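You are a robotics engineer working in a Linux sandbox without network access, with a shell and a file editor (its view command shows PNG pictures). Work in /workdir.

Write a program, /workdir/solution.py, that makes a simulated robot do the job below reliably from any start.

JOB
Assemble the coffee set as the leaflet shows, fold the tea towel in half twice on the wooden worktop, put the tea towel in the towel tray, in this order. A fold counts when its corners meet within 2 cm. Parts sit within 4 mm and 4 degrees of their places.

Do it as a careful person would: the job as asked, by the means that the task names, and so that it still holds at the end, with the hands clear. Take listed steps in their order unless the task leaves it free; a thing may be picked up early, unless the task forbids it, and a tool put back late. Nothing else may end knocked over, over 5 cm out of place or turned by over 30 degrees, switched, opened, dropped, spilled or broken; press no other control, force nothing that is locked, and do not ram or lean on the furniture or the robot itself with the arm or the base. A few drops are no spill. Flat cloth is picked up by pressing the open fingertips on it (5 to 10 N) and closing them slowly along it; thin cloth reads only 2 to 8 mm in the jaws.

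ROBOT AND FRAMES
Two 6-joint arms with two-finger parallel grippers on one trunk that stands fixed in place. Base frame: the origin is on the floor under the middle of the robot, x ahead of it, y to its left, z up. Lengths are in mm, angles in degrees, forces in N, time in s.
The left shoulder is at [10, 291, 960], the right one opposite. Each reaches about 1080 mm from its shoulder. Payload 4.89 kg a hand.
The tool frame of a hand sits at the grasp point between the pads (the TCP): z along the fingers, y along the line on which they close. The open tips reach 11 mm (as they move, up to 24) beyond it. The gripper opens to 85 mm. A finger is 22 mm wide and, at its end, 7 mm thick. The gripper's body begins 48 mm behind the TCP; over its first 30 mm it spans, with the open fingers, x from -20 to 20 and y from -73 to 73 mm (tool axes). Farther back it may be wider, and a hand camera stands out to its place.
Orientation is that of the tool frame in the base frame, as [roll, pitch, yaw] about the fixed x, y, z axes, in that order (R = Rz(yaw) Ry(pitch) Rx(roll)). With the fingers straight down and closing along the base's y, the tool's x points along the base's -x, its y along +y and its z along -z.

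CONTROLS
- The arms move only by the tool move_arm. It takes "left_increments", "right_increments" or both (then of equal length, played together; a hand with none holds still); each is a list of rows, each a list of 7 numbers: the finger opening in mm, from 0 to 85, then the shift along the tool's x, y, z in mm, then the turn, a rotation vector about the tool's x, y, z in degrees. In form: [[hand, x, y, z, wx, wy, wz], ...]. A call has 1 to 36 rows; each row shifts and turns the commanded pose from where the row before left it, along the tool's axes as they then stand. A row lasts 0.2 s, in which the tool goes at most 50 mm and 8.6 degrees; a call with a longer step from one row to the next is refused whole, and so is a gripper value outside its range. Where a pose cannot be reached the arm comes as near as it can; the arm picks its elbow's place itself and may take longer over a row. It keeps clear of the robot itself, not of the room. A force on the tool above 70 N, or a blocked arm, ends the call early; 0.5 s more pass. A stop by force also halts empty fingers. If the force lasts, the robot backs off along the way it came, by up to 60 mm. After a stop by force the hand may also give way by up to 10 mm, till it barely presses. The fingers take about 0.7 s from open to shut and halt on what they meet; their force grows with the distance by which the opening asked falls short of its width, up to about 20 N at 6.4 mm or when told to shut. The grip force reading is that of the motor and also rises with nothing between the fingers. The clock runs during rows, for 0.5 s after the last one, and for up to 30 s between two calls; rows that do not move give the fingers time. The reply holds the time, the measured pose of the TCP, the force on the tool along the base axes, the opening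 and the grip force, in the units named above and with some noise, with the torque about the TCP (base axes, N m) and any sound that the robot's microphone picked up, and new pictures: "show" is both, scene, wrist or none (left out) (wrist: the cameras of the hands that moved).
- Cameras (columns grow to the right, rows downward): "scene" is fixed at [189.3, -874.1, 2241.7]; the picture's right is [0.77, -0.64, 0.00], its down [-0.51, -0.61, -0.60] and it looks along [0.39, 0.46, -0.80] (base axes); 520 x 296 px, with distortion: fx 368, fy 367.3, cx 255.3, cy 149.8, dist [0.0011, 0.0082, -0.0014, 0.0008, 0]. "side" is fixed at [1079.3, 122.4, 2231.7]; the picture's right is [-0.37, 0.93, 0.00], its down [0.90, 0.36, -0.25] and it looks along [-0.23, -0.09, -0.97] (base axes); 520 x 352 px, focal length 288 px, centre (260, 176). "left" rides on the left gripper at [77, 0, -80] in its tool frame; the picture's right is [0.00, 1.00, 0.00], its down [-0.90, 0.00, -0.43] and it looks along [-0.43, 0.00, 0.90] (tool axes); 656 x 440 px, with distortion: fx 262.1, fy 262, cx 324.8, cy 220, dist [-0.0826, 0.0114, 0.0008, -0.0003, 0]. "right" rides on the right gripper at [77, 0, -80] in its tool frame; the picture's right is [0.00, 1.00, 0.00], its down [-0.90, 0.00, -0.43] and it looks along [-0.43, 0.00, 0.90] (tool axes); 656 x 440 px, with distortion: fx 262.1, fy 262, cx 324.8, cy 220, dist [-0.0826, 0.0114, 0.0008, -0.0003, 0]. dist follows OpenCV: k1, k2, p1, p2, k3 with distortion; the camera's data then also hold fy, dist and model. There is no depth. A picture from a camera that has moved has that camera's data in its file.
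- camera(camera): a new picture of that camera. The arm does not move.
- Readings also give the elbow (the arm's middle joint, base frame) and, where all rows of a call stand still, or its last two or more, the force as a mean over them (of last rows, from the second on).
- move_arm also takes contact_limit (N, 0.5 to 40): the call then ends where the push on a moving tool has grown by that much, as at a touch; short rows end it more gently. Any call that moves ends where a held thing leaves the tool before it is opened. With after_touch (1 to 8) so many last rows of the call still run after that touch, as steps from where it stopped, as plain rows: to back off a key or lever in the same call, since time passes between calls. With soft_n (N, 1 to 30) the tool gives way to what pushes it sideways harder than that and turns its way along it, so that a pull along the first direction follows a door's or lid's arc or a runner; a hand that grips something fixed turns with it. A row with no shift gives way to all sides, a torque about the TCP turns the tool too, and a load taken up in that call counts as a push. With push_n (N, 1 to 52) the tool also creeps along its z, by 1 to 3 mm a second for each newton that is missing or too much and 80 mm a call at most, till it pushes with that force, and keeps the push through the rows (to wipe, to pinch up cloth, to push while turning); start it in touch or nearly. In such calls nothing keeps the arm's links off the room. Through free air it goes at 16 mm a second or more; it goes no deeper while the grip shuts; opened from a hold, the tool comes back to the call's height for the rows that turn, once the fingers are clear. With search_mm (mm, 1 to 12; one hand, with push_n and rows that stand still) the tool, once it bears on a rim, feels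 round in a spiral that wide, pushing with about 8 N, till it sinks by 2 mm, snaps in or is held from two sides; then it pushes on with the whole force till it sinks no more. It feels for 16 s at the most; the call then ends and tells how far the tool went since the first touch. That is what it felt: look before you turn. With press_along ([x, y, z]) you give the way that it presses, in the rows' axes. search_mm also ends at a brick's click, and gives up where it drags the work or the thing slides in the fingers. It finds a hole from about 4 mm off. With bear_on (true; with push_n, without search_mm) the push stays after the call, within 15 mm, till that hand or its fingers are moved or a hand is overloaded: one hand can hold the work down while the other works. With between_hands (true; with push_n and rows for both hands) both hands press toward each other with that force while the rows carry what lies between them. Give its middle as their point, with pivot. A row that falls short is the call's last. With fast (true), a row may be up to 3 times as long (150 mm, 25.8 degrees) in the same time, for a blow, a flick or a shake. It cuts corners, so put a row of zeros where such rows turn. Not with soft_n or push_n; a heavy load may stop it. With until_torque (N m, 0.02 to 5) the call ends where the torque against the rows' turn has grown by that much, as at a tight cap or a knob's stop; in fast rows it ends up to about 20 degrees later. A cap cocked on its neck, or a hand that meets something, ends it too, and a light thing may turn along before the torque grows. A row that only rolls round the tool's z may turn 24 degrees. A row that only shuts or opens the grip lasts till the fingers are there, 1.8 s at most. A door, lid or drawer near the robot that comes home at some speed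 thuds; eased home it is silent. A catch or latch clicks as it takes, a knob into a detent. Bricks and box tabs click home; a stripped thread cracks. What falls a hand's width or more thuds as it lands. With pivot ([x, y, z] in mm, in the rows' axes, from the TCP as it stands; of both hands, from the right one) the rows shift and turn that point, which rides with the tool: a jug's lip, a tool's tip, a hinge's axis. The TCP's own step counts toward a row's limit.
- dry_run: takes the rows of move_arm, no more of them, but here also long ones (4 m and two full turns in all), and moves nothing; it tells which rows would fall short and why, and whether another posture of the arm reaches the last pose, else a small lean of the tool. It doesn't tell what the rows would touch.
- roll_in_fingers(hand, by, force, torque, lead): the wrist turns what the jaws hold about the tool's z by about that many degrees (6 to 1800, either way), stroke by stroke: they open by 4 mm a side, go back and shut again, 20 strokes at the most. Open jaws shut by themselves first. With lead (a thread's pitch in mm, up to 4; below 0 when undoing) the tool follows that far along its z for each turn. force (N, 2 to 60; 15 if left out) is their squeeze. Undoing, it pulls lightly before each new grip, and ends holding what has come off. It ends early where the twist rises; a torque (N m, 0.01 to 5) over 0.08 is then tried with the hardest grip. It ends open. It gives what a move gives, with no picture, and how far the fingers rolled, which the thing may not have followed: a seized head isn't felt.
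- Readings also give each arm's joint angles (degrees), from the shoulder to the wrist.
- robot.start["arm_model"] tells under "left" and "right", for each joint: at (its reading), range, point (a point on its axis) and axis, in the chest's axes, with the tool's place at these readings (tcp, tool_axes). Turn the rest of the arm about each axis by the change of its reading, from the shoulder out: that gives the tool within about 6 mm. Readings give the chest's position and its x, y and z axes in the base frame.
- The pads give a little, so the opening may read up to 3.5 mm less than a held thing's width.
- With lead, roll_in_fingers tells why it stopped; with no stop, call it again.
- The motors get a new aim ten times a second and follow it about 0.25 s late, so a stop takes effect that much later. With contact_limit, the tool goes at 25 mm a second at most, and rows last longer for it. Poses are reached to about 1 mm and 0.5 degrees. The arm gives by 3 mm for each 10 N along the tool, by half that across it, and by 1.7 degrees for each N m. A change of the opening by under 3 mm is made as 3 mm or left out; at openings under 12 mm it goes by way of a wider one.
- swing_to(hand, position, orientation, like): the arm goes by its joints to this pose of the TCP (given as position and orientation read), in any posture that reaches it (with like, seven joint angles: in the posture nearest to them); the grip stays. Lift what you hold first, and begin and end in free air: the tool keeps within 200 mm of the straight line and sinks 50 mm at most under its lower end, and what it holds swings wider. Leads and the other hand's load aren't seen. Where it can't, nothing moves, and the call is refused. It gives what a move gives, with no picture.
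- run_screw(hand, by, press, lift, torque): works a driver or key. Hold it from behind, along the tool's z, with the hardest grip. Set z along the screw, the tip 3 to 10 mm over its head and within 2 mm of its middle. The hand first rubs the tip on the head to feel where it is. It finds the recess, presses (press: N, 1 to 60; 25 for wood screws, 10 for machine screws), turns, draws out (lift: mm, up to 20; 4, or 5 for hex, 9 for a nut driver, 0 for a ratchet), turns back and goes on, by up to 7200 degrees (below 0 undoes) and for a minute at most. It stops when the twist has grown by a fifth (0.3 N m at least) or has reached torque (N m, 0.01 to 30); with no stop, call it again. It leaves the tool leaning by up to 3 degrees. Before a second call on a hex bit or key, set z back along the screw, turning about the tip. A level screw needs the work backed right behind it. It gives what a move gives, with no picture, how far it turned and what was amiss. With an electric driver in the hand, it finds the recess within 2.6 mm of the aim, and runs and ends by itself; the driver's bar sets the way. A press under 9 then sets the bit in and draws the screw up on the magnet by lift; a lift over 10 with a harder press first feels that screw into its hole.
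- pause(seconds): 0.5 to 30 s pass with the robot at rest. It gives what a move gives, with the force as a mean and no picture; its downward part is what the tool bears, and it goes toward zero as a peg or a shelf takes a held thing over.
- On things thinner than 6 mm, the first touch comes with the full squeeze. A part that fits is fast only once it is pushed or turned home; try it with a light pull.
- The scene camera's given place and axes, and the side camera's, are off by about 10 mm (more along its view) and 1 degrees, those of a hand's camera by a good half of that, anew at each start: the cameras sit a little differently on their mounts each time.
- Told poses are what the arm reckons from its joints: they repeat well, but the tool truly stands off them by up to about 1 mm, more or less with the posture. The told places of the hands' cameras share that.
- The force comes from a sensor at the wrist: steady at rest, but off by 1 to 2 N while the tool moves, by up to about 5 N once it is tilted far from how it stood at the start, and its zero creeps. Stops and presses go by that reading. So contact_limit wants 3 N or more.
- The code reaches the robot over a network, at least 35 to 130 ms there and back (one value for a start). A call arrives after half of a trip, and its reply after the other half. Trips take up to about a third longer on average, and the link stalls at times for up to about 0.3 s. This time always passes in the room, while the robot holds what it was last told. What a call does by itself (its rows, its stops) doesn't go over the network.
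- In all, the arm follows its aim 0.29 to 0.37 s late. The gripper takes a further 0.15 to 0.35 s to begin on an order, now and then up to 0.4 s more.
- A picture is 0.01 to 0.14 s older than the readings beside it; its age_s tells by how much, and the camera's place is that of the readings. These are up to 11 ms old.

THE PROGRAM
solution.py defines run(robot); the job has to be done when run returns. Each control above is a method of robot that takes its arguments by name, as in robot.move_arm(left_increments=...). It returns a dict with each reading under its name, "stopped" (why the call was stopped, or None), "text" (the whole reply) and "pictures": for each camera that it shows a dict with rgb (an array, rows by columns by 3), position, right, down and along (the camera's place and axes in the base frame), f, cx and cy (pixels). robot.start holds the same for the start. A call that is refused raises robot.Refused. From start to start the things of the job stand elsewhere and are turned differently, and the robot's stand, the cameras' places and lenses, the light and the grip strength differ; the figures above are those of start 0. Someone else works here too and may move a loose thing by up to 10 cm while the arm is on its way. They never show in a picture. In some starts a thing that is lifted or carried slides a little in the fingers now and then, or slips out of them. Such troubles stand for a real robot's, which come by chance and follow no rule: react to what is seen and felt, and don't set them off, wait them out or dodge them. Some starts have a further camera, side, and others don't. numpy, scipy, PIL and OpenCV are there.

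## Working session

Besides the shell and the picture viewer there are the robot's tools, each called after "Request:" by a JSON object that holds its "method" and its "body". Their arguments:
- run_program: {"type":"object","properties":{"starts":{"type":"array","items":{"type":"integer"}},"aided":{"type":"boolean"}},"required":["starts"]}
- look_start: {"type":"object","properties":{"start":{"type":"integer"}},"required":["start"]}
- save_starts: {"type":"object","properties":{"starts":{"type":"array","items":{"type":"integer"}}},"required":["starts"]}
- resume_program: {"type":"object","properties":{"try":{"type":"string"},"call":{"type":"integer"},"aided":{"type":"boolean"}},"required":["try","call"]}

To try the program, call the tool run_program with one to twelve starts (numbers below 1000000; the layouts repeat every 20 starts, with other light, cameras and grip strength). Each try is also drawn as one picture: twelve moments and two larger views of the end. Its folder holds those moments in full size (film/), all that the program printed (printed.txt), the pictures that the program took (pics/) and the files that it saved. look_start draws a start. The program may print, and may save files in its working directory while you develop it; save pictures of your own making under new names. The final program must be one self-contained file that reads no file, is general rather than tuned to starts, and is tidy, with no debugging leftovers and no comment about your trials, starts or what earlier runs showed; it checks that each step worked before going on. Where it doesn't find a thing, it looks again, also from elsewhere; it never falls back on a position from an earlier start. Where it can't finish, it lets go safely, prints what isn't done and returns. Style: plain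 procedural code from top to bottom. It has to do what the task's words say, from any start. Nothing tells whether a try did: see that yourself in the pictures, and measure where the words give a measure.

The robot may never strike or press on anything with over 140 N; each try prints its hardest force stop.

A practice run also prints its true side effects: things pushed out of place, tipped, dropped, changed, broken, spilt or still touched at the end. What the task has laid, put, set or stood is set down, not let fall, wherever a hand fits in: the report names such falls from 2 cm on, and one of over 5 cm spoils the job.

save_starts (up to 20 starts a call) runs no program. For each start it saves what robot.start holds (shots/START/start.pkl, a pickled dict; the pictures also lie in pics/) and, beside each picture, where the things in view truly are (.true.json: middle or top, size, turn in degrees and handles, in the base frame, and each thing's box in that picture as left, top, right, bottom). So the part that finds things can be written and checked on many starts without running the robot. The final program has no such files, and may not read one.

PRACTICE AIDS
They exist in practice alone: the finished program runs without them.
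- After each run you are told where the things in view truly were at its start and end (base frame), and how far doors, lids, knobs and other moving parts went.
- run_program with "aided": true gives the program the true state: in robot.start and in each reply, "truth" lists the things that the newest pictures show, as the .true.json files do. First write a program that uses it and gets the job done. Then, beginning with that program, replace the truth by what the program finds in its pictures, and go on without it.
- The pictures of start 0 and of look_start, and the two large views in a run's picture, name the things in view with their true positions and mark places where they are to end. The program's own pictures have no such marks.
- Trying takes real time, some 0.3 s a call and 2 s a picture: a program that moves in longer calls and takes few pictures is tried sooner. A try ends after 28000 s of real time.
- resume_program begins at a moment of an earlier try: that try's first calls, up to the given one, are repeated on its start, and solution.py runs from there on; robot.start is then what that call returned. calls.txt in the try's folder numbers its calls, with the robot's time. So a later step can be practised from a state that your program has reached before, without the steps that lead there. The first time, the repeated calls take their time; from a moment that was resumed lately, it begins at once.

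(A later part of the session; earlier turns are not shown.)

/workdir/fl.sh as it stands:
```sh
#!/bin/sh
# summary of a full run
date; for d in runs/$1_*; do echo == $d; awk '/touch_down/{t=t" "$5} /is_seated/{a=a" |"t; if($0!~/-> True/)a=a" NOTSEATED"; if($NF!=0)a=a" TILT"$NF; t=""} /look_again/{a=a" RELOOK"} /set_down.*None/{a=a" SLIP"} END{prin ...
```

Request:
{"method": "run_program", "body": {"starts": [640,642,726,660,662,666,680,682,686,700,702,706], "aided": true}}

```text
start 640: the program ran to its end; ended at 170 s after 64 calls; force stops 0; side effects: none; picture: runs/037_start640/film.png
truly, at the start (base frame, mm): serving board middle [790.0, -372.0, 916.0], turned -84.0 degrees; tasting glass middle [705.0, -215.0, 945.0], turned 51.0 degrees; filter saucer middle [912.0, -424.0, 919.0], turned -157.0 degrees; filter chamber middle [664.0, -522.0, 936.0], turned 176.0 degrees; filter press middle [765.0, -549.0, 930.0], turned -149.0 degrees; filter lid middle [666.0, -414.0, 923.0], turned 2.0 degrees; milk pot middle [814.0, -162.0, 932.0], turned -63.0 degrees; tea towel middle [883.0, 91.0, 911.0], its own corners [[720.0, -110.0, 911.0], [1021.0, -120.0, 911.0], [1039.0, 283.0, 911.0], [738.0, 292.0, 911.0]], 100% lying open; wooden worktop top [890.0, -9.0, 910.0], turned -90.0 degrees; towel tray top [823.0, 460.0, 914.0], turned -91.0 degrees
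truly, at the end (base frame, mm): serving board middle [790.0, -372.0, 916.0], turned -84.0 degrees; tasting glass middle [705.0, -215.0, 945.0], turned 51.0 degrees; filter saucer middle [912.0, -424.0, 919.0], turned -157.0 degrees; filter chamber middle [664.0, -522.0, 936.0], turned 176.0 degrees; filter press middle [765.0, -549.0, 930.0], turned -149.0 degrees; filter lid middle [666.0, -414.0, 923.0], turned 2.0 degrees; milk pot middle [814.0, -162.0, 932.0], turned -63.0 degrees; tea towel middle [788.0, 454.0, 918.0], its own corners [[712.0, 362.0, 915.0], [717.0, 366.0, 926.0], [711.0, 351.0, 926.0], [717.0, 363.0, 931.0]], 27% lying open; wooden worktop top [890.0, -9.0, 910.0], turned -90.0 degrees; towel tray top [823.0, 460.0, 914.0], turned -91.0 degrees
truly, parts that move: top sink unit drawer slides from 0 (shut) to 475 (open) mm: 0 at the start, 0 to 0 on the way, 0 at the end; second sink unit drawer slides from 0 (shut) to 475 (open) mm: 0 at the start, 0 to 0 on the way, 0 at the end; third sink unit drawer slides from 0 (shut) to 475 (open) mm: 0 at the start, 0 to 0 on the way, 0 at the end; tap lever turns from 0 (shut) to 40 (open) degrees: 0 at the start, 0 to 0 on the way, 0 at the end; tap spout turns from 0 (shut) to 60 (open) degrees: 0 at the start, 0 to 0 on the way, 0 at the end

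start 642: the program ran to its end; ended at 171 s after 63 calls; force stops 0; side effects: none; picture: runs/037_start642/film.png
truly, at the start (base frame, mm): serving board middle [737.0, -395.0, 916.0], turned -85.0 degrees; tasting glass middle [905.0, -456.0, 945.0], turned 89.0 degrees; filter saucer middle [837.0, -570.0, 919.0], turned -160.0 degrees; filter chamber middle [891.0, -311.0, 936.0], turned -90.0 degrees; filter press middle [638.0, -535.0, 930.0], turned -180.0 degrees; filter lid middle [624.0, -246.0, 923.0], turned 11.0 degrees; milk pot middle [862.0, -215.0, 932.0], turned -155.0 degrees; tea towel middle [817.0, 44.0, 911.0], its own corners [[659.0, -161.0, 911.0], [961.0, -163.0, 911.0], [968.0, 240.0, 911.0], [667.0, 241.0, 911.0]], 100% lying open; wooden worktop top [890.0, -59.0, 910.0], turned -90.0 degrees; towel tray top [803.0, 401.0, 914.0], turned -89.0 degrees; towel tray middle [803.0, 401.0, 925.0], turned -89.0 degrees
truly, at the end (base frame, mm): serving board middle [737.0, -395.0, 916.0], turned -85.0 degrees; tasting glass middle [905.0, -456.0, 945.0], turned 89.0 degrees; filter saucer middle [837.0, -570.0, 919.0], turned -160.0 degrees; filter chamber middle [891.0, -311.0, 936.0], turned -90.0 degrees; filter press middle [638.0, -535.0, 930.0], turned -180.0 degrees; filter lid middle [624.0, -246.0, 923.0], turned 11.0 degrees; milk pot middle [862.0, -215.0, 932.0], turned -155.0 degrees; tea towel middle [781.0, 395.0, 919.0], its own corners [[712.0, 296.0, 915.0], [719.0, 301.0, 926.0], [716.0, 285.0, 926.0], [716.0, 300.0, 931.0]], 26% lying open; wooden worktop top [890.0, -59.0, 910.0], turned -90.0 degrees; towel tray top [803.0, 401.0, 914.0], turned -89.0 degrees; towel tray middle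 [803.0, 401.0, 925.0], turned -89.0 degrees
truly, parts that move: top sink unit drawer slides from 0 (shut) to 475 (open) mm: 0 at the start, 0 to 0 on the way, 0 at the end; tap spout turns from 0 (shut) to 60 (open) degrees: 0 at the start, 0 to 0 on the way, 0 at the end; second sink unit drawer slides from 0 (shut) to 475 (open) mm: 0 at the start, 0 to 0 on the way, 0 at the end; third sink unit drawer slides from 0 (shut) to 475 (open) mm: 0 at the start, 0 to 0 on the way, 0 at the end

start 726: the program ran to its end; ended at 171 s after 63 calls; force stops 0; side effects: none; picture: runs/037_start726/film.png
truly, at the start (base frame, mm): serving board middle [795.0, -364.0, 916.0], turned -99.0 degrees; tasting glass middle [906.0, -289.0, 945.0], turned -164.0 degrees; filter saucer middle [816.0, -512.0, 919.0], turned 9.0 degrees; filter chamber middle [808.0, -159.0, 936.0], turned 131.0 degrees; filter press middle [692.0, -501.0, 931.0], turned 27.0 degrees; filter lid middle [898.0, -374.0, 923.0], turned -174.0 degrees; milk pot middle [658.0, -427.0, 932.0], turned -5.0 degrees; tea towel middle [870.0, 101.0, 911.0], its own corners [[712.0, -104.0, 911.0], [1013.0, -107.0, 911.0], [1022.0, 296.0, 911.0], [721.0, 298.0, 911.0]], 100% lying open; wooden worktop top [890.0, -9.0, 910.0], turned -90.0 degrees; towel tray top [762.0, 459.0, 914.0], turned -91.0 degrees
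truly, at the end (base frame, mm): serving board middle [795.0, -364.0, 916.0], turned -99.0 degrees; tasting glass middle [906.0, -289.0, 945.0], turned -164.0 degrees; filter saucer middle [816.0, -512.0, 919.0], turned 9.0 degrees; filter chamber middle [808.0, -159.0, 936.0], turned 131.0 degrees; filter press middle [692.0, -501.0, 931.0], turned 27.0 degrees; filter lid middle [898.0, -374.0, 923.0], turned -174.0 degrees; milk pot middle [658.0, -427.0, 932.0], turned -5.0 degrees; tea towel middle [729.0, 457.0, 918.0], its own corners [[655.0, 356.0, 915.0], [663.0, 360.0, 927.0], [657.0, 358.0, 929.0], [661.0, 370.0, 933.0]], 26% lying open; wooden worktop top [890.0, -9.0, 910.0], turned -90.0 degrees; towel tray top [762.0, 459.0, 914.0], turned -91.0 degrees; towel tray middle [762.0, 459.0, 925.0], turned -91.0 degrees
truly, parts that move: top sink unit drawer slides from 0 (shut) to 475 (open) mm: 0 at the start, 0 to 0 on the way, 0 at the end; second sink unit drawer slides from 0 (shut) to 475 (open) mm: 0 at the start, 0 to 0 on the way, 0 at the end; third sink unit drawer slides from 0 (shut) to 475 (open) mm: 0 at the start, 0 to 0 on the way, 0 at the end

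start 660: the program ran to its end; ended at 182 s after 63 calls; force stops 0; side effects: none; picture: runs/037_start660/film.png
truly, at the start (base frame, mm): serving board middle [790.0, -372.0, 916.0], turned -84.0 degrees; tasting glass middle [705.0, -215.0, 945.0], turned 51.0 degrees; filter saucer middle [912.0, -424.0, 919.0], turned -157.0 degrees; filter chamber middle [664.0, -522.0, 936.0], turned 176.0 degrees; filter press middle [765.0, -549.0, 930.0], turned -149.0 degrees; filter lid middle [666.0, -414.0, 923.0], turned 2.0 degrees; milk pot middle [814.0, -162.0, 932.0], turned -63.0 degrees; tea towel middle [883.0, 91.0, 911.0], its own corners [[720.0, -110.0, 911.0], [1021.0, -120.0, 911.0], [1039.0, 283.0, 911.0], [738.0, 292.0, 911.0]], 100% lying open; wooden worktop top [890.0, -9.0, 910.0], turned -90.0 degrees; towel tray top [823.0, 460.0, 914.0], turned -91.0 degrees
truly, at the end (base frame, mm): serving board middle [790.0, -372.0, 916.0], turned -84.0 degrees; tasting glass middle [705.0, -215.0, 945.0], turned 51.0 degrees; filter saucer middle [912.0, -424.0, 919.0], turned -157.0 degrees; filter chamber middle [664.0, -522.0, 936.0], turned 176.0 degrees; filter press middle [765.0, -549.0, 930.0], turned -149.0 degrees; filter lid middle [666.0, -414.0, 923.0], turned 2.0 degrees; milk pot middle [814.0, -162.0, 932.0], turned -63.0 degrees; tea towel middle [803.0, 459.0, 918.0], its own corners [[736.0, 354.0, 915.0], [740.0, 357.0, 926.0], [732.0, 358.0, 926.0], [728.0, 372.0, 933.0]], 26% lying open; wooden worktop top [890.0, -9.0, 910.0], turned -90.0 degrees; towel tray top [823.0, 460.0, 914.0], turned -91.0 degrees
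truly, parts that move: top sink unit drawer slides from 0 (shut) to 475 (open) mm: 0 at the start, 0 to 0 on the way, 0 at the end; second sink unit drawer slides from 0 (shut) to 475 (open) mm: 0 at the start, 0 to 0 on the way, 0 at the end; third sink unit drawer slides from 0 (shut) to 475 (open) mm: 0 at the start, 0 to 0 on the way, 0 at the end; tap lever turns from 0 (shut) to 40 (open) degrees: 0 at the start, 0 to 0 on the way, 0 at the end

start 662: the program ran to its end; ended at 178 s after 66 calls; force stops 0; side effects: none; picture: runs/037_start662/film.png
truly, at the start (base frame, mm): serving board middle [737.0, -395.0, 916.0], turned -85.0 degrees; tasting glass middle [905.0, -456.0, 945.0], turned 89.0 degrees; filter saucer middle [837.0, -570.0, 919.0], turned -160.0 degrees; filter chamber middle [891.0, -311.0, 936.0], turned -90.0 degrees; filter press middle [638.0, -535.0, 930.0], turned -180.0 degrees; filter lid middle [624.0, -246.0, 923.0], turned 11.0 degrees; milk pot middle [862.0, -215.0, 932.0], turned -155.0 degrees; tea towel middle [817.0, 44.0, 911.0], its own corners [[659.0, -161.0, 911.0], [961.0, -163.0, 911.0], [968.0, 240.0, 911.0], [667.0, 241.0, 911.0]], 100% lying open; wooden worktop top [890.0, -59.0, 910.0], turned -90.0 degrees; towel tray top [803.0, 401.0, 914.0], turned -89.0 degrees
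truly, at the end (base frame, mm): serving board middle [737.0, -395.0, 916.0], turned -85.0 degrees; tasting glass middle [905.0, -456.0, 945.0], turned 89.0 degrees; filter saucer middle [837.0, -570.0, 919.0], turned -160.0 degrees; filter chamber middle [891.0, -311.0, 936.0], turned -90.0 degrees; filter press middle [638.0, -535.0, 930.0], turned -180.0 degrees; filter lid middle [624.0, -246.0, 923.0], turned 11.0 degrees; milk pot middle [862.0, -215.0, 932.0], turned -155.0 degrees; tea towel middle [784.0, 398.0, 918.0], its own corners [[713.0, 296.0, 915.0], [716.0, 303.0, 927.0], [712.0, 298.0, 929.0], [715.0, 308.0, 932.0]], 26% lying open; wooden worktop top [890.0, -59.0, 910.0], turned -90.0 degrees; towel tray top [803.0, 401.0, 914.0], turned -89.0 degrees; towel tray middle [803.0, 401.0, 925.0], turned -89.0 degrees
truly, parts that move: tap spout turns from 0 (shut) to 60 (open) degrees: 0 at the start, 0 to 0 on the way, 0 at the end; top sink unit drawer slides from 0 (shut) to 475 (open) mm: 0 at the start, 0 to 0 on the way, 0 at the end; second sink unit drawer slides from 0 (shut) to 475 (open) mm: 0 at the start, 0 to 0 on the way, 0 at the end; third sink unit drawer slides from 0 (shut) to 475 (open) mm: 0 at the start, 0 to 0 on the way, 0 at the end

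start 666: the program ran to its end; ended at 173 s after 64 calls; force stops 0; side effects: none; picture: runs/037_start666/film.png
truly, at the start (base frame, mm): serving board middle [795.0, -364.0, 916.0], turned -99.0 degrees; tasting glass middle [906.0, -289.0, 945.0], turned -164.0 degrees; filter saucer middle [816.0, -512.0, 919.0], turned 9.0 degrees; filter chamber middle [808.0, -159.0, 936.0], turned 131.0 degrees; filter press middle [692.0, -501.0, 931.0], turned 27.0 degrees; filter lid middle [898.0, -374.0, 923.0], turned -174.0 degrees; milk pot middle [658.0, -427.0, 932.0], turned -5.0 degrees; tea towel middle [870.0, 101.0, 911.0], its own corners [[712.0, -104.0, 911.0], [1013.0, -107.0, 911.0], [1022.0, 296.0, 911.0], [721.0, 298.0, 911.0]], 100% lying open; wooden worktop top [890.0, -9.0, 910.0], turned -90.0 degrees; towel tray top [762.0, 459.0, 914.0], turned -91.0 degrees
truly, at the end (base frame, mm): serving board middle [795.0, -364.0, 916.0], turned -99.0 degrees; tasting glass middle [906.0, -289.0, 945.0], turned -164.0 degrees; filter saucer middle [816.0, -512.0, 919.0], turned 9.0 degrees; filter chamber middle [808.0, -159.0, 936.0], turned 131.0 degrees; filter press middle [692.0, -501.0, 931.0], turned 27.0 degrees; filter lid middle [898.0, -374.0, 923.0], turned -174.0 degrees; milk pot middle [658.0, -427.0, 932.0], turned -5.0 degrees; tea towel middle [725.0, 458.0, 918.0], its own corners [[647.0, 362.0, 915.0], [651.0, 366.0, 927.0], [645.0, 366.0, 927.0], [651.0, 373.0, 931.0]], 27% lying open; wooden worktop top [890.0, -9.0, 910.0], turned -90.0 degrees; towel tray top [762.0, 459.0, 914.0], turned -91.0 degrees; towel tray middle [762.0, 459.0, 925.0], turned -91.0 degrees
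truly, parts that move: top sink unit drawer slides from 0 (shut) to 475 (open) mm: 0 at the start, 0 to 0 on the way, 0 at the end; second sink unit drawer slides from 0 (shut) to 475 (open) mm: 0 at the start, 0 to 0 on the way, 0 at the end; third sink unit drawer slides from 0 (shut) to 475 (open) mm: 0 at the start, 0 to 0 on the way, 0 at the end

start 680: the program ran to its end; ended at 182 s after 63 calls; force stops 0; side effects: none; picture: runs/037_start680/film.png
truly, at the start (base frame, mm): serving board middle [790.0, -372.0, 916.0], turned -84.0 degrees; tasting glass middle [705.0, -215.0, 945.0], turned 51.0 degrees; filter saucer middle [912.0, -424.0, 919.0], turned -157.0 degrees; filter chamber middle [664.0, -522.0, 936.0], turned 176.0 degrees; filter press middle [765.0, -549.0, 930.0], turned -149.0 degrees; filter lid middle [666.0, -414.0, 923.0], turned 2.0 degrees; milk pot middle [814.0, -162.0, 932.0], turned -63.0 degrees; tea towel middle [883.0, 91.0, 911.0], its own corners [[720.0, -110.0, 911.0], [1021.0, -120.0, 911.0], [1039.0, 283.0, 911.0], [738.0, 292.0, 911.0]], 100% lying open; wooden worktop top [890.0, -9.0, 910.0], turned -90.0 degrees; towel tray top [823.0, 460.0, 914.0], turned -91.0 degrees
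truly, at the end (base frame, mm): serving board middle [790.0, -372.0, 916.0], turned -84.0 degrees; tasting glass middle [705.0, -215.0, 945.0], turned 51.0 degrees; filter saucer middle [912.0, -424.0, 919.0], turned -157.0 degrees; filter chamber middle [664.0, -522.0, 936.0], turned 176.0 degrees; filter press middle [765.0, -549.0, 930.0], turned -149.0 degrees; filter lid middle [666.0, -414.0, 923.0], turned 2.0 degrees; milk pot middle [814.0, -162.0, 932.0], turned -63.0 degrees; tea towel middle [803.0, 466.0, 918.0], its own corners [[731.0, 363.0, 915.0], [731.0, 371.0, 926.0], [738.0, 364.0, 918.0], [736.0, 375.0, 927.0]], 26% lying open; wooden worktop top [890.0, -9.0, 910.0], turned -90.0 degrees; towel tray top [823.0, 460.0, 914.0], turned -91.0 degrees
truly, parts that move: top sink unit drawer slides from 0 (shut) to 475 (open) mm: 0 at the start, 0 to 0 on the way, 0 at the end; second sink unit drawer slides from 0 (shut) to 475 (open) mm: 0 at the start, 0 to 0 on the way, 0 at the end; third sink unit drawer slides from 0 (shut) to 475 (open) mm: 0 at the start, 0 to 0 on the way, 0 at the end; tap lever turns from 0 (shut) to 40 (open) degrees: 0 at the start, 0 to 0 on the way, 0 at the end

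start 682: the program ran to its end; ended at 181 s after 64 calls; force stops 0; side effects: none; picture: runs/037_start682/film.png
truly, at the start (base frame, mm): serving board middle [737.0, -395.0, 916.0], turned -85.0 degrees; tasting glass middle [905.0, -456.0, 945.0], turned 89.0 degrees; filter saucer middle [837.0, -570.0, 919.0], turned -160.0 degrees; filter chamber middle [891.0, -311.0, 936.0], turned -90.0 degrees; filter press middle [638.0, -535.0, 930.0], turned -180.0 degrees; filter lid middle [624.0, -246.0, 923.0], turned 11.0 degrees; milk pot middle [862.0, -215.0, 932.0], turned -155.0 degrees; tea towel middle [817.0, 44.0, 911.0], its own corners [[659.0, -161.0, 911.0], [961.0, -163.0, 911.0], [968.0, 240.0, 911.0], [667.0, 241.0, 911.0]], 100% lying open; wooden worktop top [890.0, -59.0, 910.0], turned -90.0 degrees; towel tray top [803.0, 401.0, 914.0], turned -89.0 degrees
truly, at the end (base frame, mm): serving board middle [737.0, -395.0, 916.0], turned -85.0 degrees; tasting glass middle [905.0, -456.0, 945.0], turned 89.0 degrees; filter saucer middle [837.0, -570.0, 919.0], turned -160.0 degrees; filter chamber middle [891.0, -311.0, 936.0], turned -90.0 degrees; filter press middle [638.0, -535.0, 930.0], turned -180.0 degrees; filter lid middle [624.0, -246.0, 923.0], turned 11.0 degrees; milk pot middle [862.0, -215.0, 932.0], turned -155.0 degrees; tea towel middle [777.0, 400.0, 918.0], its own corners [[702.0, 300.0, 915.0], [708.0, 305.0, 927.0], [701.0, 305.0, 927.0], [706.0, 312.0, 932.0]], 26% lying open; wooden worktop top [890.0, -59.0, 910.0], turned -90.0 degrees; towel tray top [803.0, 401.0, 914.0], turned -89.0 degrees; towel tray middle [803.0, 401.0, 925.0], turned -89.0 degrees
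truly, parts that move: top sink unit drawer slides from 0 (shut) to 475 (open) mm: 0 at the start, 0 to 0 on the way, 0 at the end; tap spout turns from 0 (shut) to 60 (open) degrees: 0 at the start, 0 to 0 on the way, 0 at the end; second sink unit drawer slides from 0 (shut) to 475 (open) mm: 0 at the start, 0 to 0 on the way, 0 at the end; third sink unit drawer slides from 0 (shut) to 475 (open) mm: 0 at the start, 0 to 0 on the way, 0 at the end

start 686: the program ran to its end; ended at 172 s after 63 calls; force stops 0; side effects: none; picture: runs/037_start686/film.png
truly, at the start (base frame, mm): serving board middle [795.0, -364.0, 916.0], turned -99.0 degrees; tasting glass middle [906.0, -289.0, 945.0], turned -164.0 degrees; filter saucer middle [816.0, -512.0, 919.0], turned 9.0 degrees; filter chamber middle [808.0, -159.0, 936.0], turned 131.0 degrees; filter press middle [692.0, -501.0, 931.0], turned 27.0 degrees; filter lid middle [898.0, -374.0, 923.0], turned -174.0 degrees; milk pot middle [658.0, -427.0, 932.0], turned -5.0 degrees; tea towel middle [870.0, 101.0, 911.0], its own corners [[712.0, -104.0, 911.0], [1013.0, -107.0, 911.0], [1022.0, 296.0, 911.0], [721.0, 298.0, 911.0]], 100% lying open; wooden worktop top [890.0, -9.0, 910.0], turned -90.0 degrees; towel tray top [762.0, 459.0, 914.0], turned -91.0 degrees
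truly, at the end (base frame, mm): serving board middle [795.0, -364.0, 916.0], turned -99.0 degrees; tasting glass middle [906.0, -289.0, 945.0], turned -164.0 degrees; filter saucer middle [816.0, -512.0, 919.0], turned 9.0 degrees; filter chamber middle [808.0, -159.0, 936.0], turned 131.0 degrees; filter press middle [692.0, -501.0, 931.0], turned 27.0 degrees; filter lid middle [898.0, -374.0, 923.0], turned -174.0 degrees; milk pot middle [658.0, -427.0, 932.0], turned -5.0 degrees; tea towel middle [737.0, 455.0, 918.0], its own corners [[658.0, 359.0, 915.0], [660.0, 363.0, 926.0], [655.0, 364.0, 927.0], [661.0, 373.0, 930.0]], 26% lying open; wooden worktop top [890.0, -9.0, 910.0], turned -90.0 degrees; towel tray top [762.0, 459.0, 914.0], turned -91.0 degrees; towel tray middle [762.0, 459.0, 925.0], turned -91.0 degrees
truly, parts that move: top sink unit drawer slides from 0 (shut) to 475 (open) mm: 0 at the start, 0 to 0 on the way, 0 at the end; second sink unit drawer slides from 0 (shut) to 475 (open) mm: 0 at the start, 0 to 0 on the way, 0 at the end; third sink unit drawer slides from 0 (shut) to 475 (open) mm: 0 at the start, 0 to 0 on the way, 0 at the end

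start 700: the program ran to its end; ended at 168 s after 64 calls; force stops 0; side effects: none; picture: runs/037_start700/film.png
truly, at the start (base frame, mm): serving board middle [790.0, -372.0, 916.0], turned -84.0 degrees; tasting glass middle [705.0, -215.0, 945.0], turned 51.0 degrees; filter saucer middle [912.0, -424.0, 919.0], turned -157.0 degrees; filter chamber middle [664.0, -522.0, 936.0], turned 176.0 degrees; filter press middle [765.0, -549.0, 930.0], turned -149.0 degrees; filter lid middle [666.0, -414.0, 923.0], turned 2.0 degrees; milk pot middle [814.0, -162.0, 932.0], turned -63.0 degrees; tea towel middle [883.0, 91.0, 911.0], its own corners [[720.0, -110.0, 911.0], [1021.0, -120.0, 911.0], [1039.0, 283.0, 911.0], [738.0, 292.0, 911.0]], 100% lying open; wooden worktop top [890.0, -9.0, 910.0], turned -90.0 degrees; towel tray top [823.0, 460.0, 914.0], turned -91.0 degrees
truly, at the end (base frame, mm): serving board middle [790.0, -372.0, 916.0], turned -84.0 degrees; tasting glass middle [705.0, -215.0, 945.0], turned 51.0 degrees; filter saucer middle [912.0, -424.0, 919.0], turned -157.0 degrees; filter chamber middle [664.0, -522.0, 936.0], turned 176.0 degrees; filter press middle [765.0, -549.0, 930.0], turned -149.0 degrees; filter lid middle [666.0, -414.0, 923.0], turned 2.0 degrees; milk pot middle [814.0, -162.0, 932.0], turned -63.0 degrees; tea towel middle [789.0, 458.0, 918.0], its own corners [[717.0, 359.0, 915.0], [719.0, 361.0, 926.0], [712.0, 360.0, 926.0], [717.0, 374.0, 931.0]], 27% lying open; wooden worktop top [890.0, -9.0, 910.0], turned -90.0 degrees; towel tray top [823.0, 460.0, 914.0], turned -91.0 degrees
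truly, parts that move: top sink unit drawer slides from 0 (shut) to 475 (open) mm: 0 at the start, 0 to 0 on the way, 0 at the end; second sink unit drawer slides from 0 (shut) to 475 (open) mm: 0 at the start, 0 to 0 on the way, 0 at the end; third sink unit drawer slides from 0 (shut) to 475 (open) mm: 0 at the start, 0 to 0 on the way, 0 at the end; tap lever turns from 0 (shut) to 40 (open) degrees: 0 at the start, 0 to 0 on the way, 0 at the end; tap spout turns from 0 (shut) to 60 (open) degrees: 0 at the start, 0 to 0 on the way, 0 at the end

start 702: the program ran to its end; ended at 182 s after 64 calls; force stops 0; side effects: none; picture: runs/037_start702/film.png
truly, at the start (base frame, mm): serving board middle [737.0, -395.0, 916.0], turned -85.0 degrees; tasting glass middle [905.0, -456.0, 945.0], turned 89.0 degrees; filter saucer middle [837.0, -570.0, 919.0], turned -160.0 degrees; filter chamber middle [891.0, -311.0, 936.0], turned -90.0 degrees; filter press middle [638.0, -535.0, 930.0], turned -180.0 degrees; filter lid middle [624.0, -246.0, 923.0], turned 11.0 degrees; milk pot middle [862.0, -215.0, 932.0], turned -155.0 degrees; tea towel middle [817.0, 44.0, 911.0], its own corners [[659.0, -161.0, 911.0], [961.0, -163.0, 911.0], [968.0, 240.0, 911.0], [667.0, 241.0, 911.0]], 100% lying open; wooden worktop top [890.0, -59.0, 910.0], turned -90.0 degrees; towel tray top [803.0, 401.0, 914.0], turned -89.0 degrees
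truly, at the end (base frame, mm): serving board middle [737.0, -395.0, 916.0], turned -85.0 degrees; tasting glass middle [905.0, -456.0, 945.0], turned 89.0 degrees; filter saucer middle [837.0, -570.0, 919.0], turned -160.0 degrees; filter chamber middle [891.0, -311.0, 936.0], turned -90.0 degrees; filter press middle [638.0, -535.0, 930.0], turned -180.0 degrees; filter lid middle [624.0, -246.0, 923.0], turned 11.0 degrees; milk pot middle [862.0, -215.0, 932.0], turned -155.0 degrees; tea towel middle [774.0, 398.0, 918.0], its own corners [[695.0, 303.0, 915.0], [700.0, 306.0, 926.0], [693.0, 306.0, 926.0], [702.0, 311.0, 930.0]], 27% lying open; wooden worktop top [890.0, -59.0, 910.0], turned -90.0 degrees; towel tray top [803.0, 401.0, 914.0], turned -89.0 degrees; towel tray middle [803.0, 401.0, 925.0], turned -89.0 degrees
truly, parts that move: top sink unit drawer slides from 0 (shut) to 475 (open) mm: 0 at the start, 0 to 0 on the way, 0 at the end; tap spout turns from 0 (shut) to 60 (open) degrees: 0 at the start, 0 to 0 on the way, 0 at the end; second sink unit drawer slides from 0 (shut) to 475 (open) mm: 0 at the start, 0 to 0 on the way, 0 at the end; third sink unit drawer slides from 0 (shut) to 475 (open) mm: 0 at the start, 0 to 0 on the way, 0 at the end

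start 706: the program ran to its end; ended at 175 s after 64 calls; force stops 0; side effects: none; picture: runs/037_start706/film.png
truly, at the start (base frame, mm): serving board middle [795.0, -364.0, 916.0], turned -99.0 degrees; tasting glass middle [906.0, -289.0, 945.0], turned -164.0 degrees; filter saucer middle [816.0, -512.0, 919.0], turned 9.0 degrees; filter chamber middle [808.0, -159.0, 936.0], turned 131.0 degrees; filter press middle [692.0, -501.0, 931.0], turned 27.0 degrees; filter lid middle [898.0, -374.0, 923.0], turned -174.0 degrees; milk pot middle [658.0, -427.0, 932.0], turned -5.0 degrees; tea towel middle [870.0, 101.0, 911.0], its own corners [[712.0, -104.0, 911.0], [1013.0, -107.0, 911.0], [1022.0, 296.0, 911.0], [721.0, 298.0, 911.0]], 100% lying open; wooden worktop top [890.0, -9.0, 910.0], turned -90.0 degrees; towel tray top [762.0, 459.0, 914.0], turned -91.0 degrees
truly, at the end (base frame, mm): serving board middle [795.0, -364.0, 916.0], turned -99.0 degrees; tasting glass middle [906.0, -289.0, 945.0], turned -164.0 degrees; filter saucer middle [816.0, -512.0, 919.0], turned 9.0 degrees; filter chamber middle [808.0, -159.0, 936.0], turned 131.0 degrees; filter press middle [692.0, -501.0, 931.0], turned 27.0 degrees; filter lid middle [898.0, -374.0, 923.0], turned -174.0 degrees; milk pot middle [658.0, -427.0, 932.0], turned -5.0 degrees; tea towel middle [732.0, 457.0, 918.0], its own corners [[662.0, 355.0, 915.0], [663.0, 361.0, 926.0], [662.0, 353.0, 927.0], [664.0, 366.0, 931.0]], 26% lying open; wooden worktop top [890.0, -9.0, 910.0], turned -90.0 degrees; towel tray top [762.0, 459.0, 914.0], turned -91.0 degrees; towel tray middle [762.0, 459.0, 925.0], turned -91.0 degrees
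truly, parts that move: top sink unit drawer slides from 0 (shut) to 475 (open) mm: 0 at the start, 0 to 0 on the way, 0 at the end; second sink unit drawer slides from 0 (shut) to 475 (open) mm: 0 at the start, 0 to 0 on the way, 0 at the end; third sink unit drawer slides from 0 (shut) to 475 (open) mm: 0 at the start, 0 to 0 on the way, 0 at the end
```

```bash
cd /workdir; ./fl.sh 037 150 | grep -v -E "seat|pinch \[left,right|see_towel  \(|take_hems"
```

```text
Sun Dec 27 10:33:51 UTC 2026
== runs/037_start640
  73.7 # see_towel  c0(-12,-112,-5) c1(+4,+3,9) c3(-13,290,-4) c2-c3(-4,+0,8) top 16 MAX 5
  92.7 # pinch [left] 30 -> True [4.8]
 104.0 # drag 0 [-108, -106, -108, -108, -108, -110] TRUE c0(-13,-110,-10) c1(+0,+2,5) c2(-5,+5,27) c3(+3,+0,26) top 28 MAX 9
 121.6 # see_stack  c0(-10,-109,-15) c1(-5,+1,-1) c2(-10,-12,-10) c3(-8,-8,3) top 24 MAX 16
 142.8 # see_stack  c0(49,-110,1) c1(+5,+3,12) c2(-3,-12,6) c3(+2,-7,14) top 24 MAX 17
 151.8 # pinch [left] 38 -> True [3.1]
 167.8 # see_stack  c0(138,362,5) c1(+5,+4,16) c2(-1,-11,16) c3(+5,+1,21) top 26 MAX 16
== runs/037_start642
  77.0 # see_towel  c0(-13,-162,-9) c1(+3,+3,6) c3(-11,241,-2) c2-c3(-6,-2,7) top 16 MAX 6
  95.9 # pinch [left] 30 -> True [3.2]
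 106.9 # drag 0 [-159, -158, -156, -156, -156, -158] TRUE c0(-12,-158,-13) c1(-1,+2,3) c2(-10,+3,27) c3(+1,-3,25) top 28 MAX 13
 124.6 # see_stack  c0(-14,-156,-14) c1(-2,+2,1) c2(-9,-7,-7) c3(-5,-9,6) top 21 MAX 11
 143.5 # see_stack  c0(54,-157,1) c1(+6,+2,12) c2(+0,-12,3) c3(+4,-10,13) top 21 MAX 15
 152.8 # pinch [left] 38 -> True [8.1]
 168.4 # see_stack  c0(138,296,5) c1(+7,+5,16) c2(+4,-11,16) c3(+4,+4,21) top 26 MAX 16
== runs/037_start660
  82.1 # see_towel  c0(-13,-113,-5) c1(+5,+3,9) c3(-14,289,-4) c2-c3(-6,-1,7) top 16 MAX 6
 102.1 # pinch [left] 30 -> True [2.8]
 114.2 # drag 1 [-110, -110, -110, -110, -110, -118] TRUE c0(-13,-118,-6) c1(+4,+2,8) c2(-7,+15,27) c3(+3,+7,25) top 35 MAX 17
 131.9 # see_stack  c0(-11,-118,-10) c1(-4,+2,3) c2(-12,-1,0) c3(-15,+8,9) top 19 MAX 17
 152.1 # see_stack  c0(53,-118,1) c1(+3,+2,11) c2(-7,-2,11) c3(-8,+9,21) top 21 MAX 13
 162.2 # pinch [left] 38 -> True [5.5]
 179.0 # see_stack  c0(161,354,5) c1(+4,+3,16) c2(-4,+4,16) c3(-8,+18,23) top 23 MAX 20
== runs/037_start662
  74.8 # see_towel  c0(-11,-162,-6) c1(+2,+4,8) c3(-13,240,-5) c2-c3(-4,+1,6) top 16 MAX 4
  94.4 # pinch [left] 30 -> True [8.1]
 107.2 # drag 1 [-160, -160, -160, -161, -161, -166] TRUE c0(-13,-166,-8) c1(+1,+6,6) c2(+1,+15,25) c3(+0,+6,26) top 27 MAX 15
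 126.8 # see_stack  c0(-8,-164,-15) c1(-6,+5,-3) c2(-12,-4,-11) c3(-13,+1,2) top 19 MAX 13
 148.6 # see_stack  c0(46,-164,1) c1(+3,+6,12) c2(-7,-4,10) c3(-2,+2,19) top 19 MAX 14
 157.8 # pinch [left] 38 -> True [3.5]
 175.8 # see_stack  c0(140,296,5) c1(+3,+7,17) c2(-1,+2,19) c3(+2,+12,22) top 25 MAX 12
== runs/037_start666
  74.8 # see_towel  c0(-12,-113,-5) c1(+3,+5,8) c3(-14,290,-5) c2-c3(-4,+0,6) top 16 MAX 6
  94.2 # pinch [left] 30 -> True [4.7]
 106.1 # drag 1 [-107, -106, -106, -106, -106, -111] TRUE c0(-14,-111,-7) c1(+3,+4,7) c2(-3,+10,26) c3(+4,+4,26) top 27 MAX 10
 124.6 # see_stack  c0(-10,-109,-13) c1(-4,+2,0) c2(-11,-8,-6) c3(-9,-4,6) top 19 MAX 14
 145.1 # see_stack  c0(53,-110,1) c1(+3,+4,11) c2(-5,-8,10) c3(+0,-3,16) top 19 MAX 14
 154.7 # pinch [left] 38 -> True [7.3]
 170.8 # see_stack  c0(73,362,5) c1(+4,+4,17) c2(-2,+4,17) c3(+4,+11,21) top 23 MAX 12
== runs/037_start680
  80.9 # see_towel  c0(-14,-112,-14) c1(-3,+6,3) c3(-13,289,-6) c2-c3(-2,+2,7) top 16 MAX 7
 101.2 # pinch [left] 30 -> True [8.1]
 114.3 # drag 2 [-111, -110, -112, -112, -112, -123] TRUE c0(-15,-123,-17) c1(-5,+6,0) c2(+2,+16,24) c3(+6,+13,24) top 26 MAX 16
 131.5 # see_stack  c0(-12,-123,-19) c1(-7,+5,-7) c2(-1,+1,-5) c3(-5,+8,4) top 23 MAX 9
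 151.9 # see_stack  c0(48,-122,1) c1(+4,+5,12) c2(+8,+0,10) c3(+8,+8,16) top 22 MAX 11
 162.0 # pinch [left] 38 -> True [7.2]
 178.9 # see_stack  c0(158,363,5) c1(+0,+8,16) c2(+7,+1,8) c3(+5,+12,17) top 27 MAX 13
== runs/037_start682
  80.0 # see_towel  c0(-13,-163,-6) c1(+4,+4,8) c3(-13,240,-2) c2-c3(-1,+0,10) top 16 MAX 6
 100.6 # pinch [left] 30 -> True [4.5]
 113.4 # drag 2 [-159, -158, -159, -159, -159, -164] TRUE c0(-12,-164,-5) c1(+4,+4,9) c2(-5,+7,25) c3(+1,+3,25) top 26 MAX 9
 130.5 # see_stack  c0(-10,-163,-8) c1(-2,+3,5) c2(-9,-1,1) c3(-6,+0,10) top 19 MAX 9
 152.2 # see_stack  c0(61,-164,1) c1(+3,+3,12) c2(-5,-1,11) c3(+0,+0,19) top 19 MAX 9
 162.2 # pinch [left] 38 -> True [3.1]
 178.6 # see_stack  c0(128,300,5) c1(+6,+5,17) c2(-1,+5,17) c3(+4,+12,22) top 24 MAX 13
== runs/037_start686
  74.4 # see_towel  c0(-12,-110,-10) c1(+1,+3,6) c3(-13,291,-9) c2-c3(-7,+1,0) top 16 MAX 7
  94.7 # pinch [left] 30 -> True [7.6]
 106.8 # drag 2 [-109, -109, -109, -109, -109, -116] TRUE c0(-13,-116,-10) c1(+2,+3,6) c2(-7,+9,27) c3(+2,+4,26) top 27 MAX 11
 123.8 # see_stack  c0(-6,-116,-16) c1(-7,+3,-3) c2(-15,-3,-10) c3(-14,-1,1) top 18 MAX 15
 143.7 # see_stack  c0(58,-116,1) c1(+2,+3,11) c2(-8,-3,11) c3(-2,+0,17) top 18 MAX 12
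 153.4 # pinch [left] 38 -> True [3.2]
 169.6 # see_stack  c0(85,359,5) c1(+2,+4,16) c2(-3,+5,17) c3(+3,+14,20) top 24 MAX 14
== runs/037_start700
  73.9 # see_towel  c0(-13,-113,-4) c1(+3,+3,8) c3(-15,289,-7) c2-c3(-9,-2,-1) top 16 MAX 9
  92.8 # pinch [left] 30 -> True [2.1]
 104.0 # drag 3 [-107, -107, -107, -107, -107, -110] TRUE c0(-6,-110,-3) c1(+3,+3,10) c2(-16,+6,27) c3(-3,-2,26) top 32 MAX 19
 119.7 # see_stack  c0(-7,-109,-5) c1(-6,+2,4) c2(-18,-4,0) c3(-13,-2,9) top 22 MAX 18
 140.3 # see_stack  c0(66,-110,1) c1(-2,+3,10) c2(-16,-4,9) c3(-8,-1,17) top 22 MAX 16
 149.7 # pinch [left] 38 -> True [7.6]
 165.5 # see_stack  c0(142,359,5) c1(+2,+2,16) c2(-5,+1,16) c3(+0,+15,21) top 27 MAX 15
== runs/037_start702
  79.0 # see_towel  c0(-13,-162,-7) c1(+3,+4,7) c3(-14,241,-4) c2-c3(-5,-1,6) top 16 MAX 5
  98.6 # pinch [left] 30 -> True [7.8]
 112.2 # drag 3 [-160, -160, -159, -159, -159, -163] TRUE c0(-14,-163,-9) c1(+1,+3,5) c2(-8,+10,26) c3(+2,+3,25) top 27 MAX 13
 131.0 # see_stack  c0(-12,-162,-14) c1(-2,+2,0) c2(-14,+5,-1) c3(-6,-3,5) top 23 MAX 15
 152.4 # see_stack  c0(57,-163,1) c1(+4,+2,11) c2(-8,+4,14) c3(+1,-2,15) top 25 MAX 12
 162.4 # pinch [left] 38 -> True [3.1]
 178.6 # see_stack  c0(120,303,5) c1(+5,+3,16) c2(-2,+3,16) c3(+7,+8,20) top 26 MAX 11
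== runs/037_start706
  75.4 # see_towel  c0(-12,-113,-4) c1(+2,+5,8) c3(-14,289,-3) c2-c3(-4,+1,8) top 16 MAX 5
  95.0 # pinch [left] 30 -> True [7.6]
 106.9 # drag 3 [-111, -110, -107, -108, -108, -111] TRUE c0(-15,-111,-11) c1(-2,+4,2) c2(-4,+6,26) c3(+5,+2,25) top 27 MAX 10
 124.9 # see_stack  c0(-16,-110,-13) c1(-3,+4,-1) c2(-7,+6,1) c3(-2,+1,9) top 24 MAX 9
 145.8 # see_stack  c0(47,-110,1) c1(+2,+4,11) c2(-1,+6,12) c3(+5,+2,19) top 26 MAX 7
 155.6 # pinch [left] 38 -> True [7.2]
 171.7 # see_stack  c0(87,355,5) c1(+1,+6,16) c2(+0,-2,17) c3(+2,+11,21) top 27 MAX 13
== runs/037_start726
  74.7 # see_towel  c0(-15,-113,-7) c1(+4,+3,7) c3(-14,288,-2) c2-c3(-4,-1,10) top 16 MAX 5
  94.4 # pinch [left] 30 -> True [8.4]
 106.3 # drag 0 [-113, -112, -113, -113, -113, -120] TRUE c0(-15,-120,-8) c1(+3,+3,6) c2(-4,+13,26) c3(+6,+7,24) top 26 MAX 14
 123.6 # see_stack  c0(-13,-120,-12) c1(-2,+3,2) c2(-8,-2,-1) c3(-5,+6,8) top 22 MAX 9
 143.1 # see_stack  c0(56,-120,1) c1(+5,+4,12) c2(-3,-2,11) c3(+3,+6,18) top 22 MAX 10
 152.9 # pinch [left] 38 -> True [7.6]
 168.9 # see_stack  c0(79,356,5) c1(+8,+4,17) c2(+2,+2,19) c3(+6,+14,23) top 26 MAX 15
```

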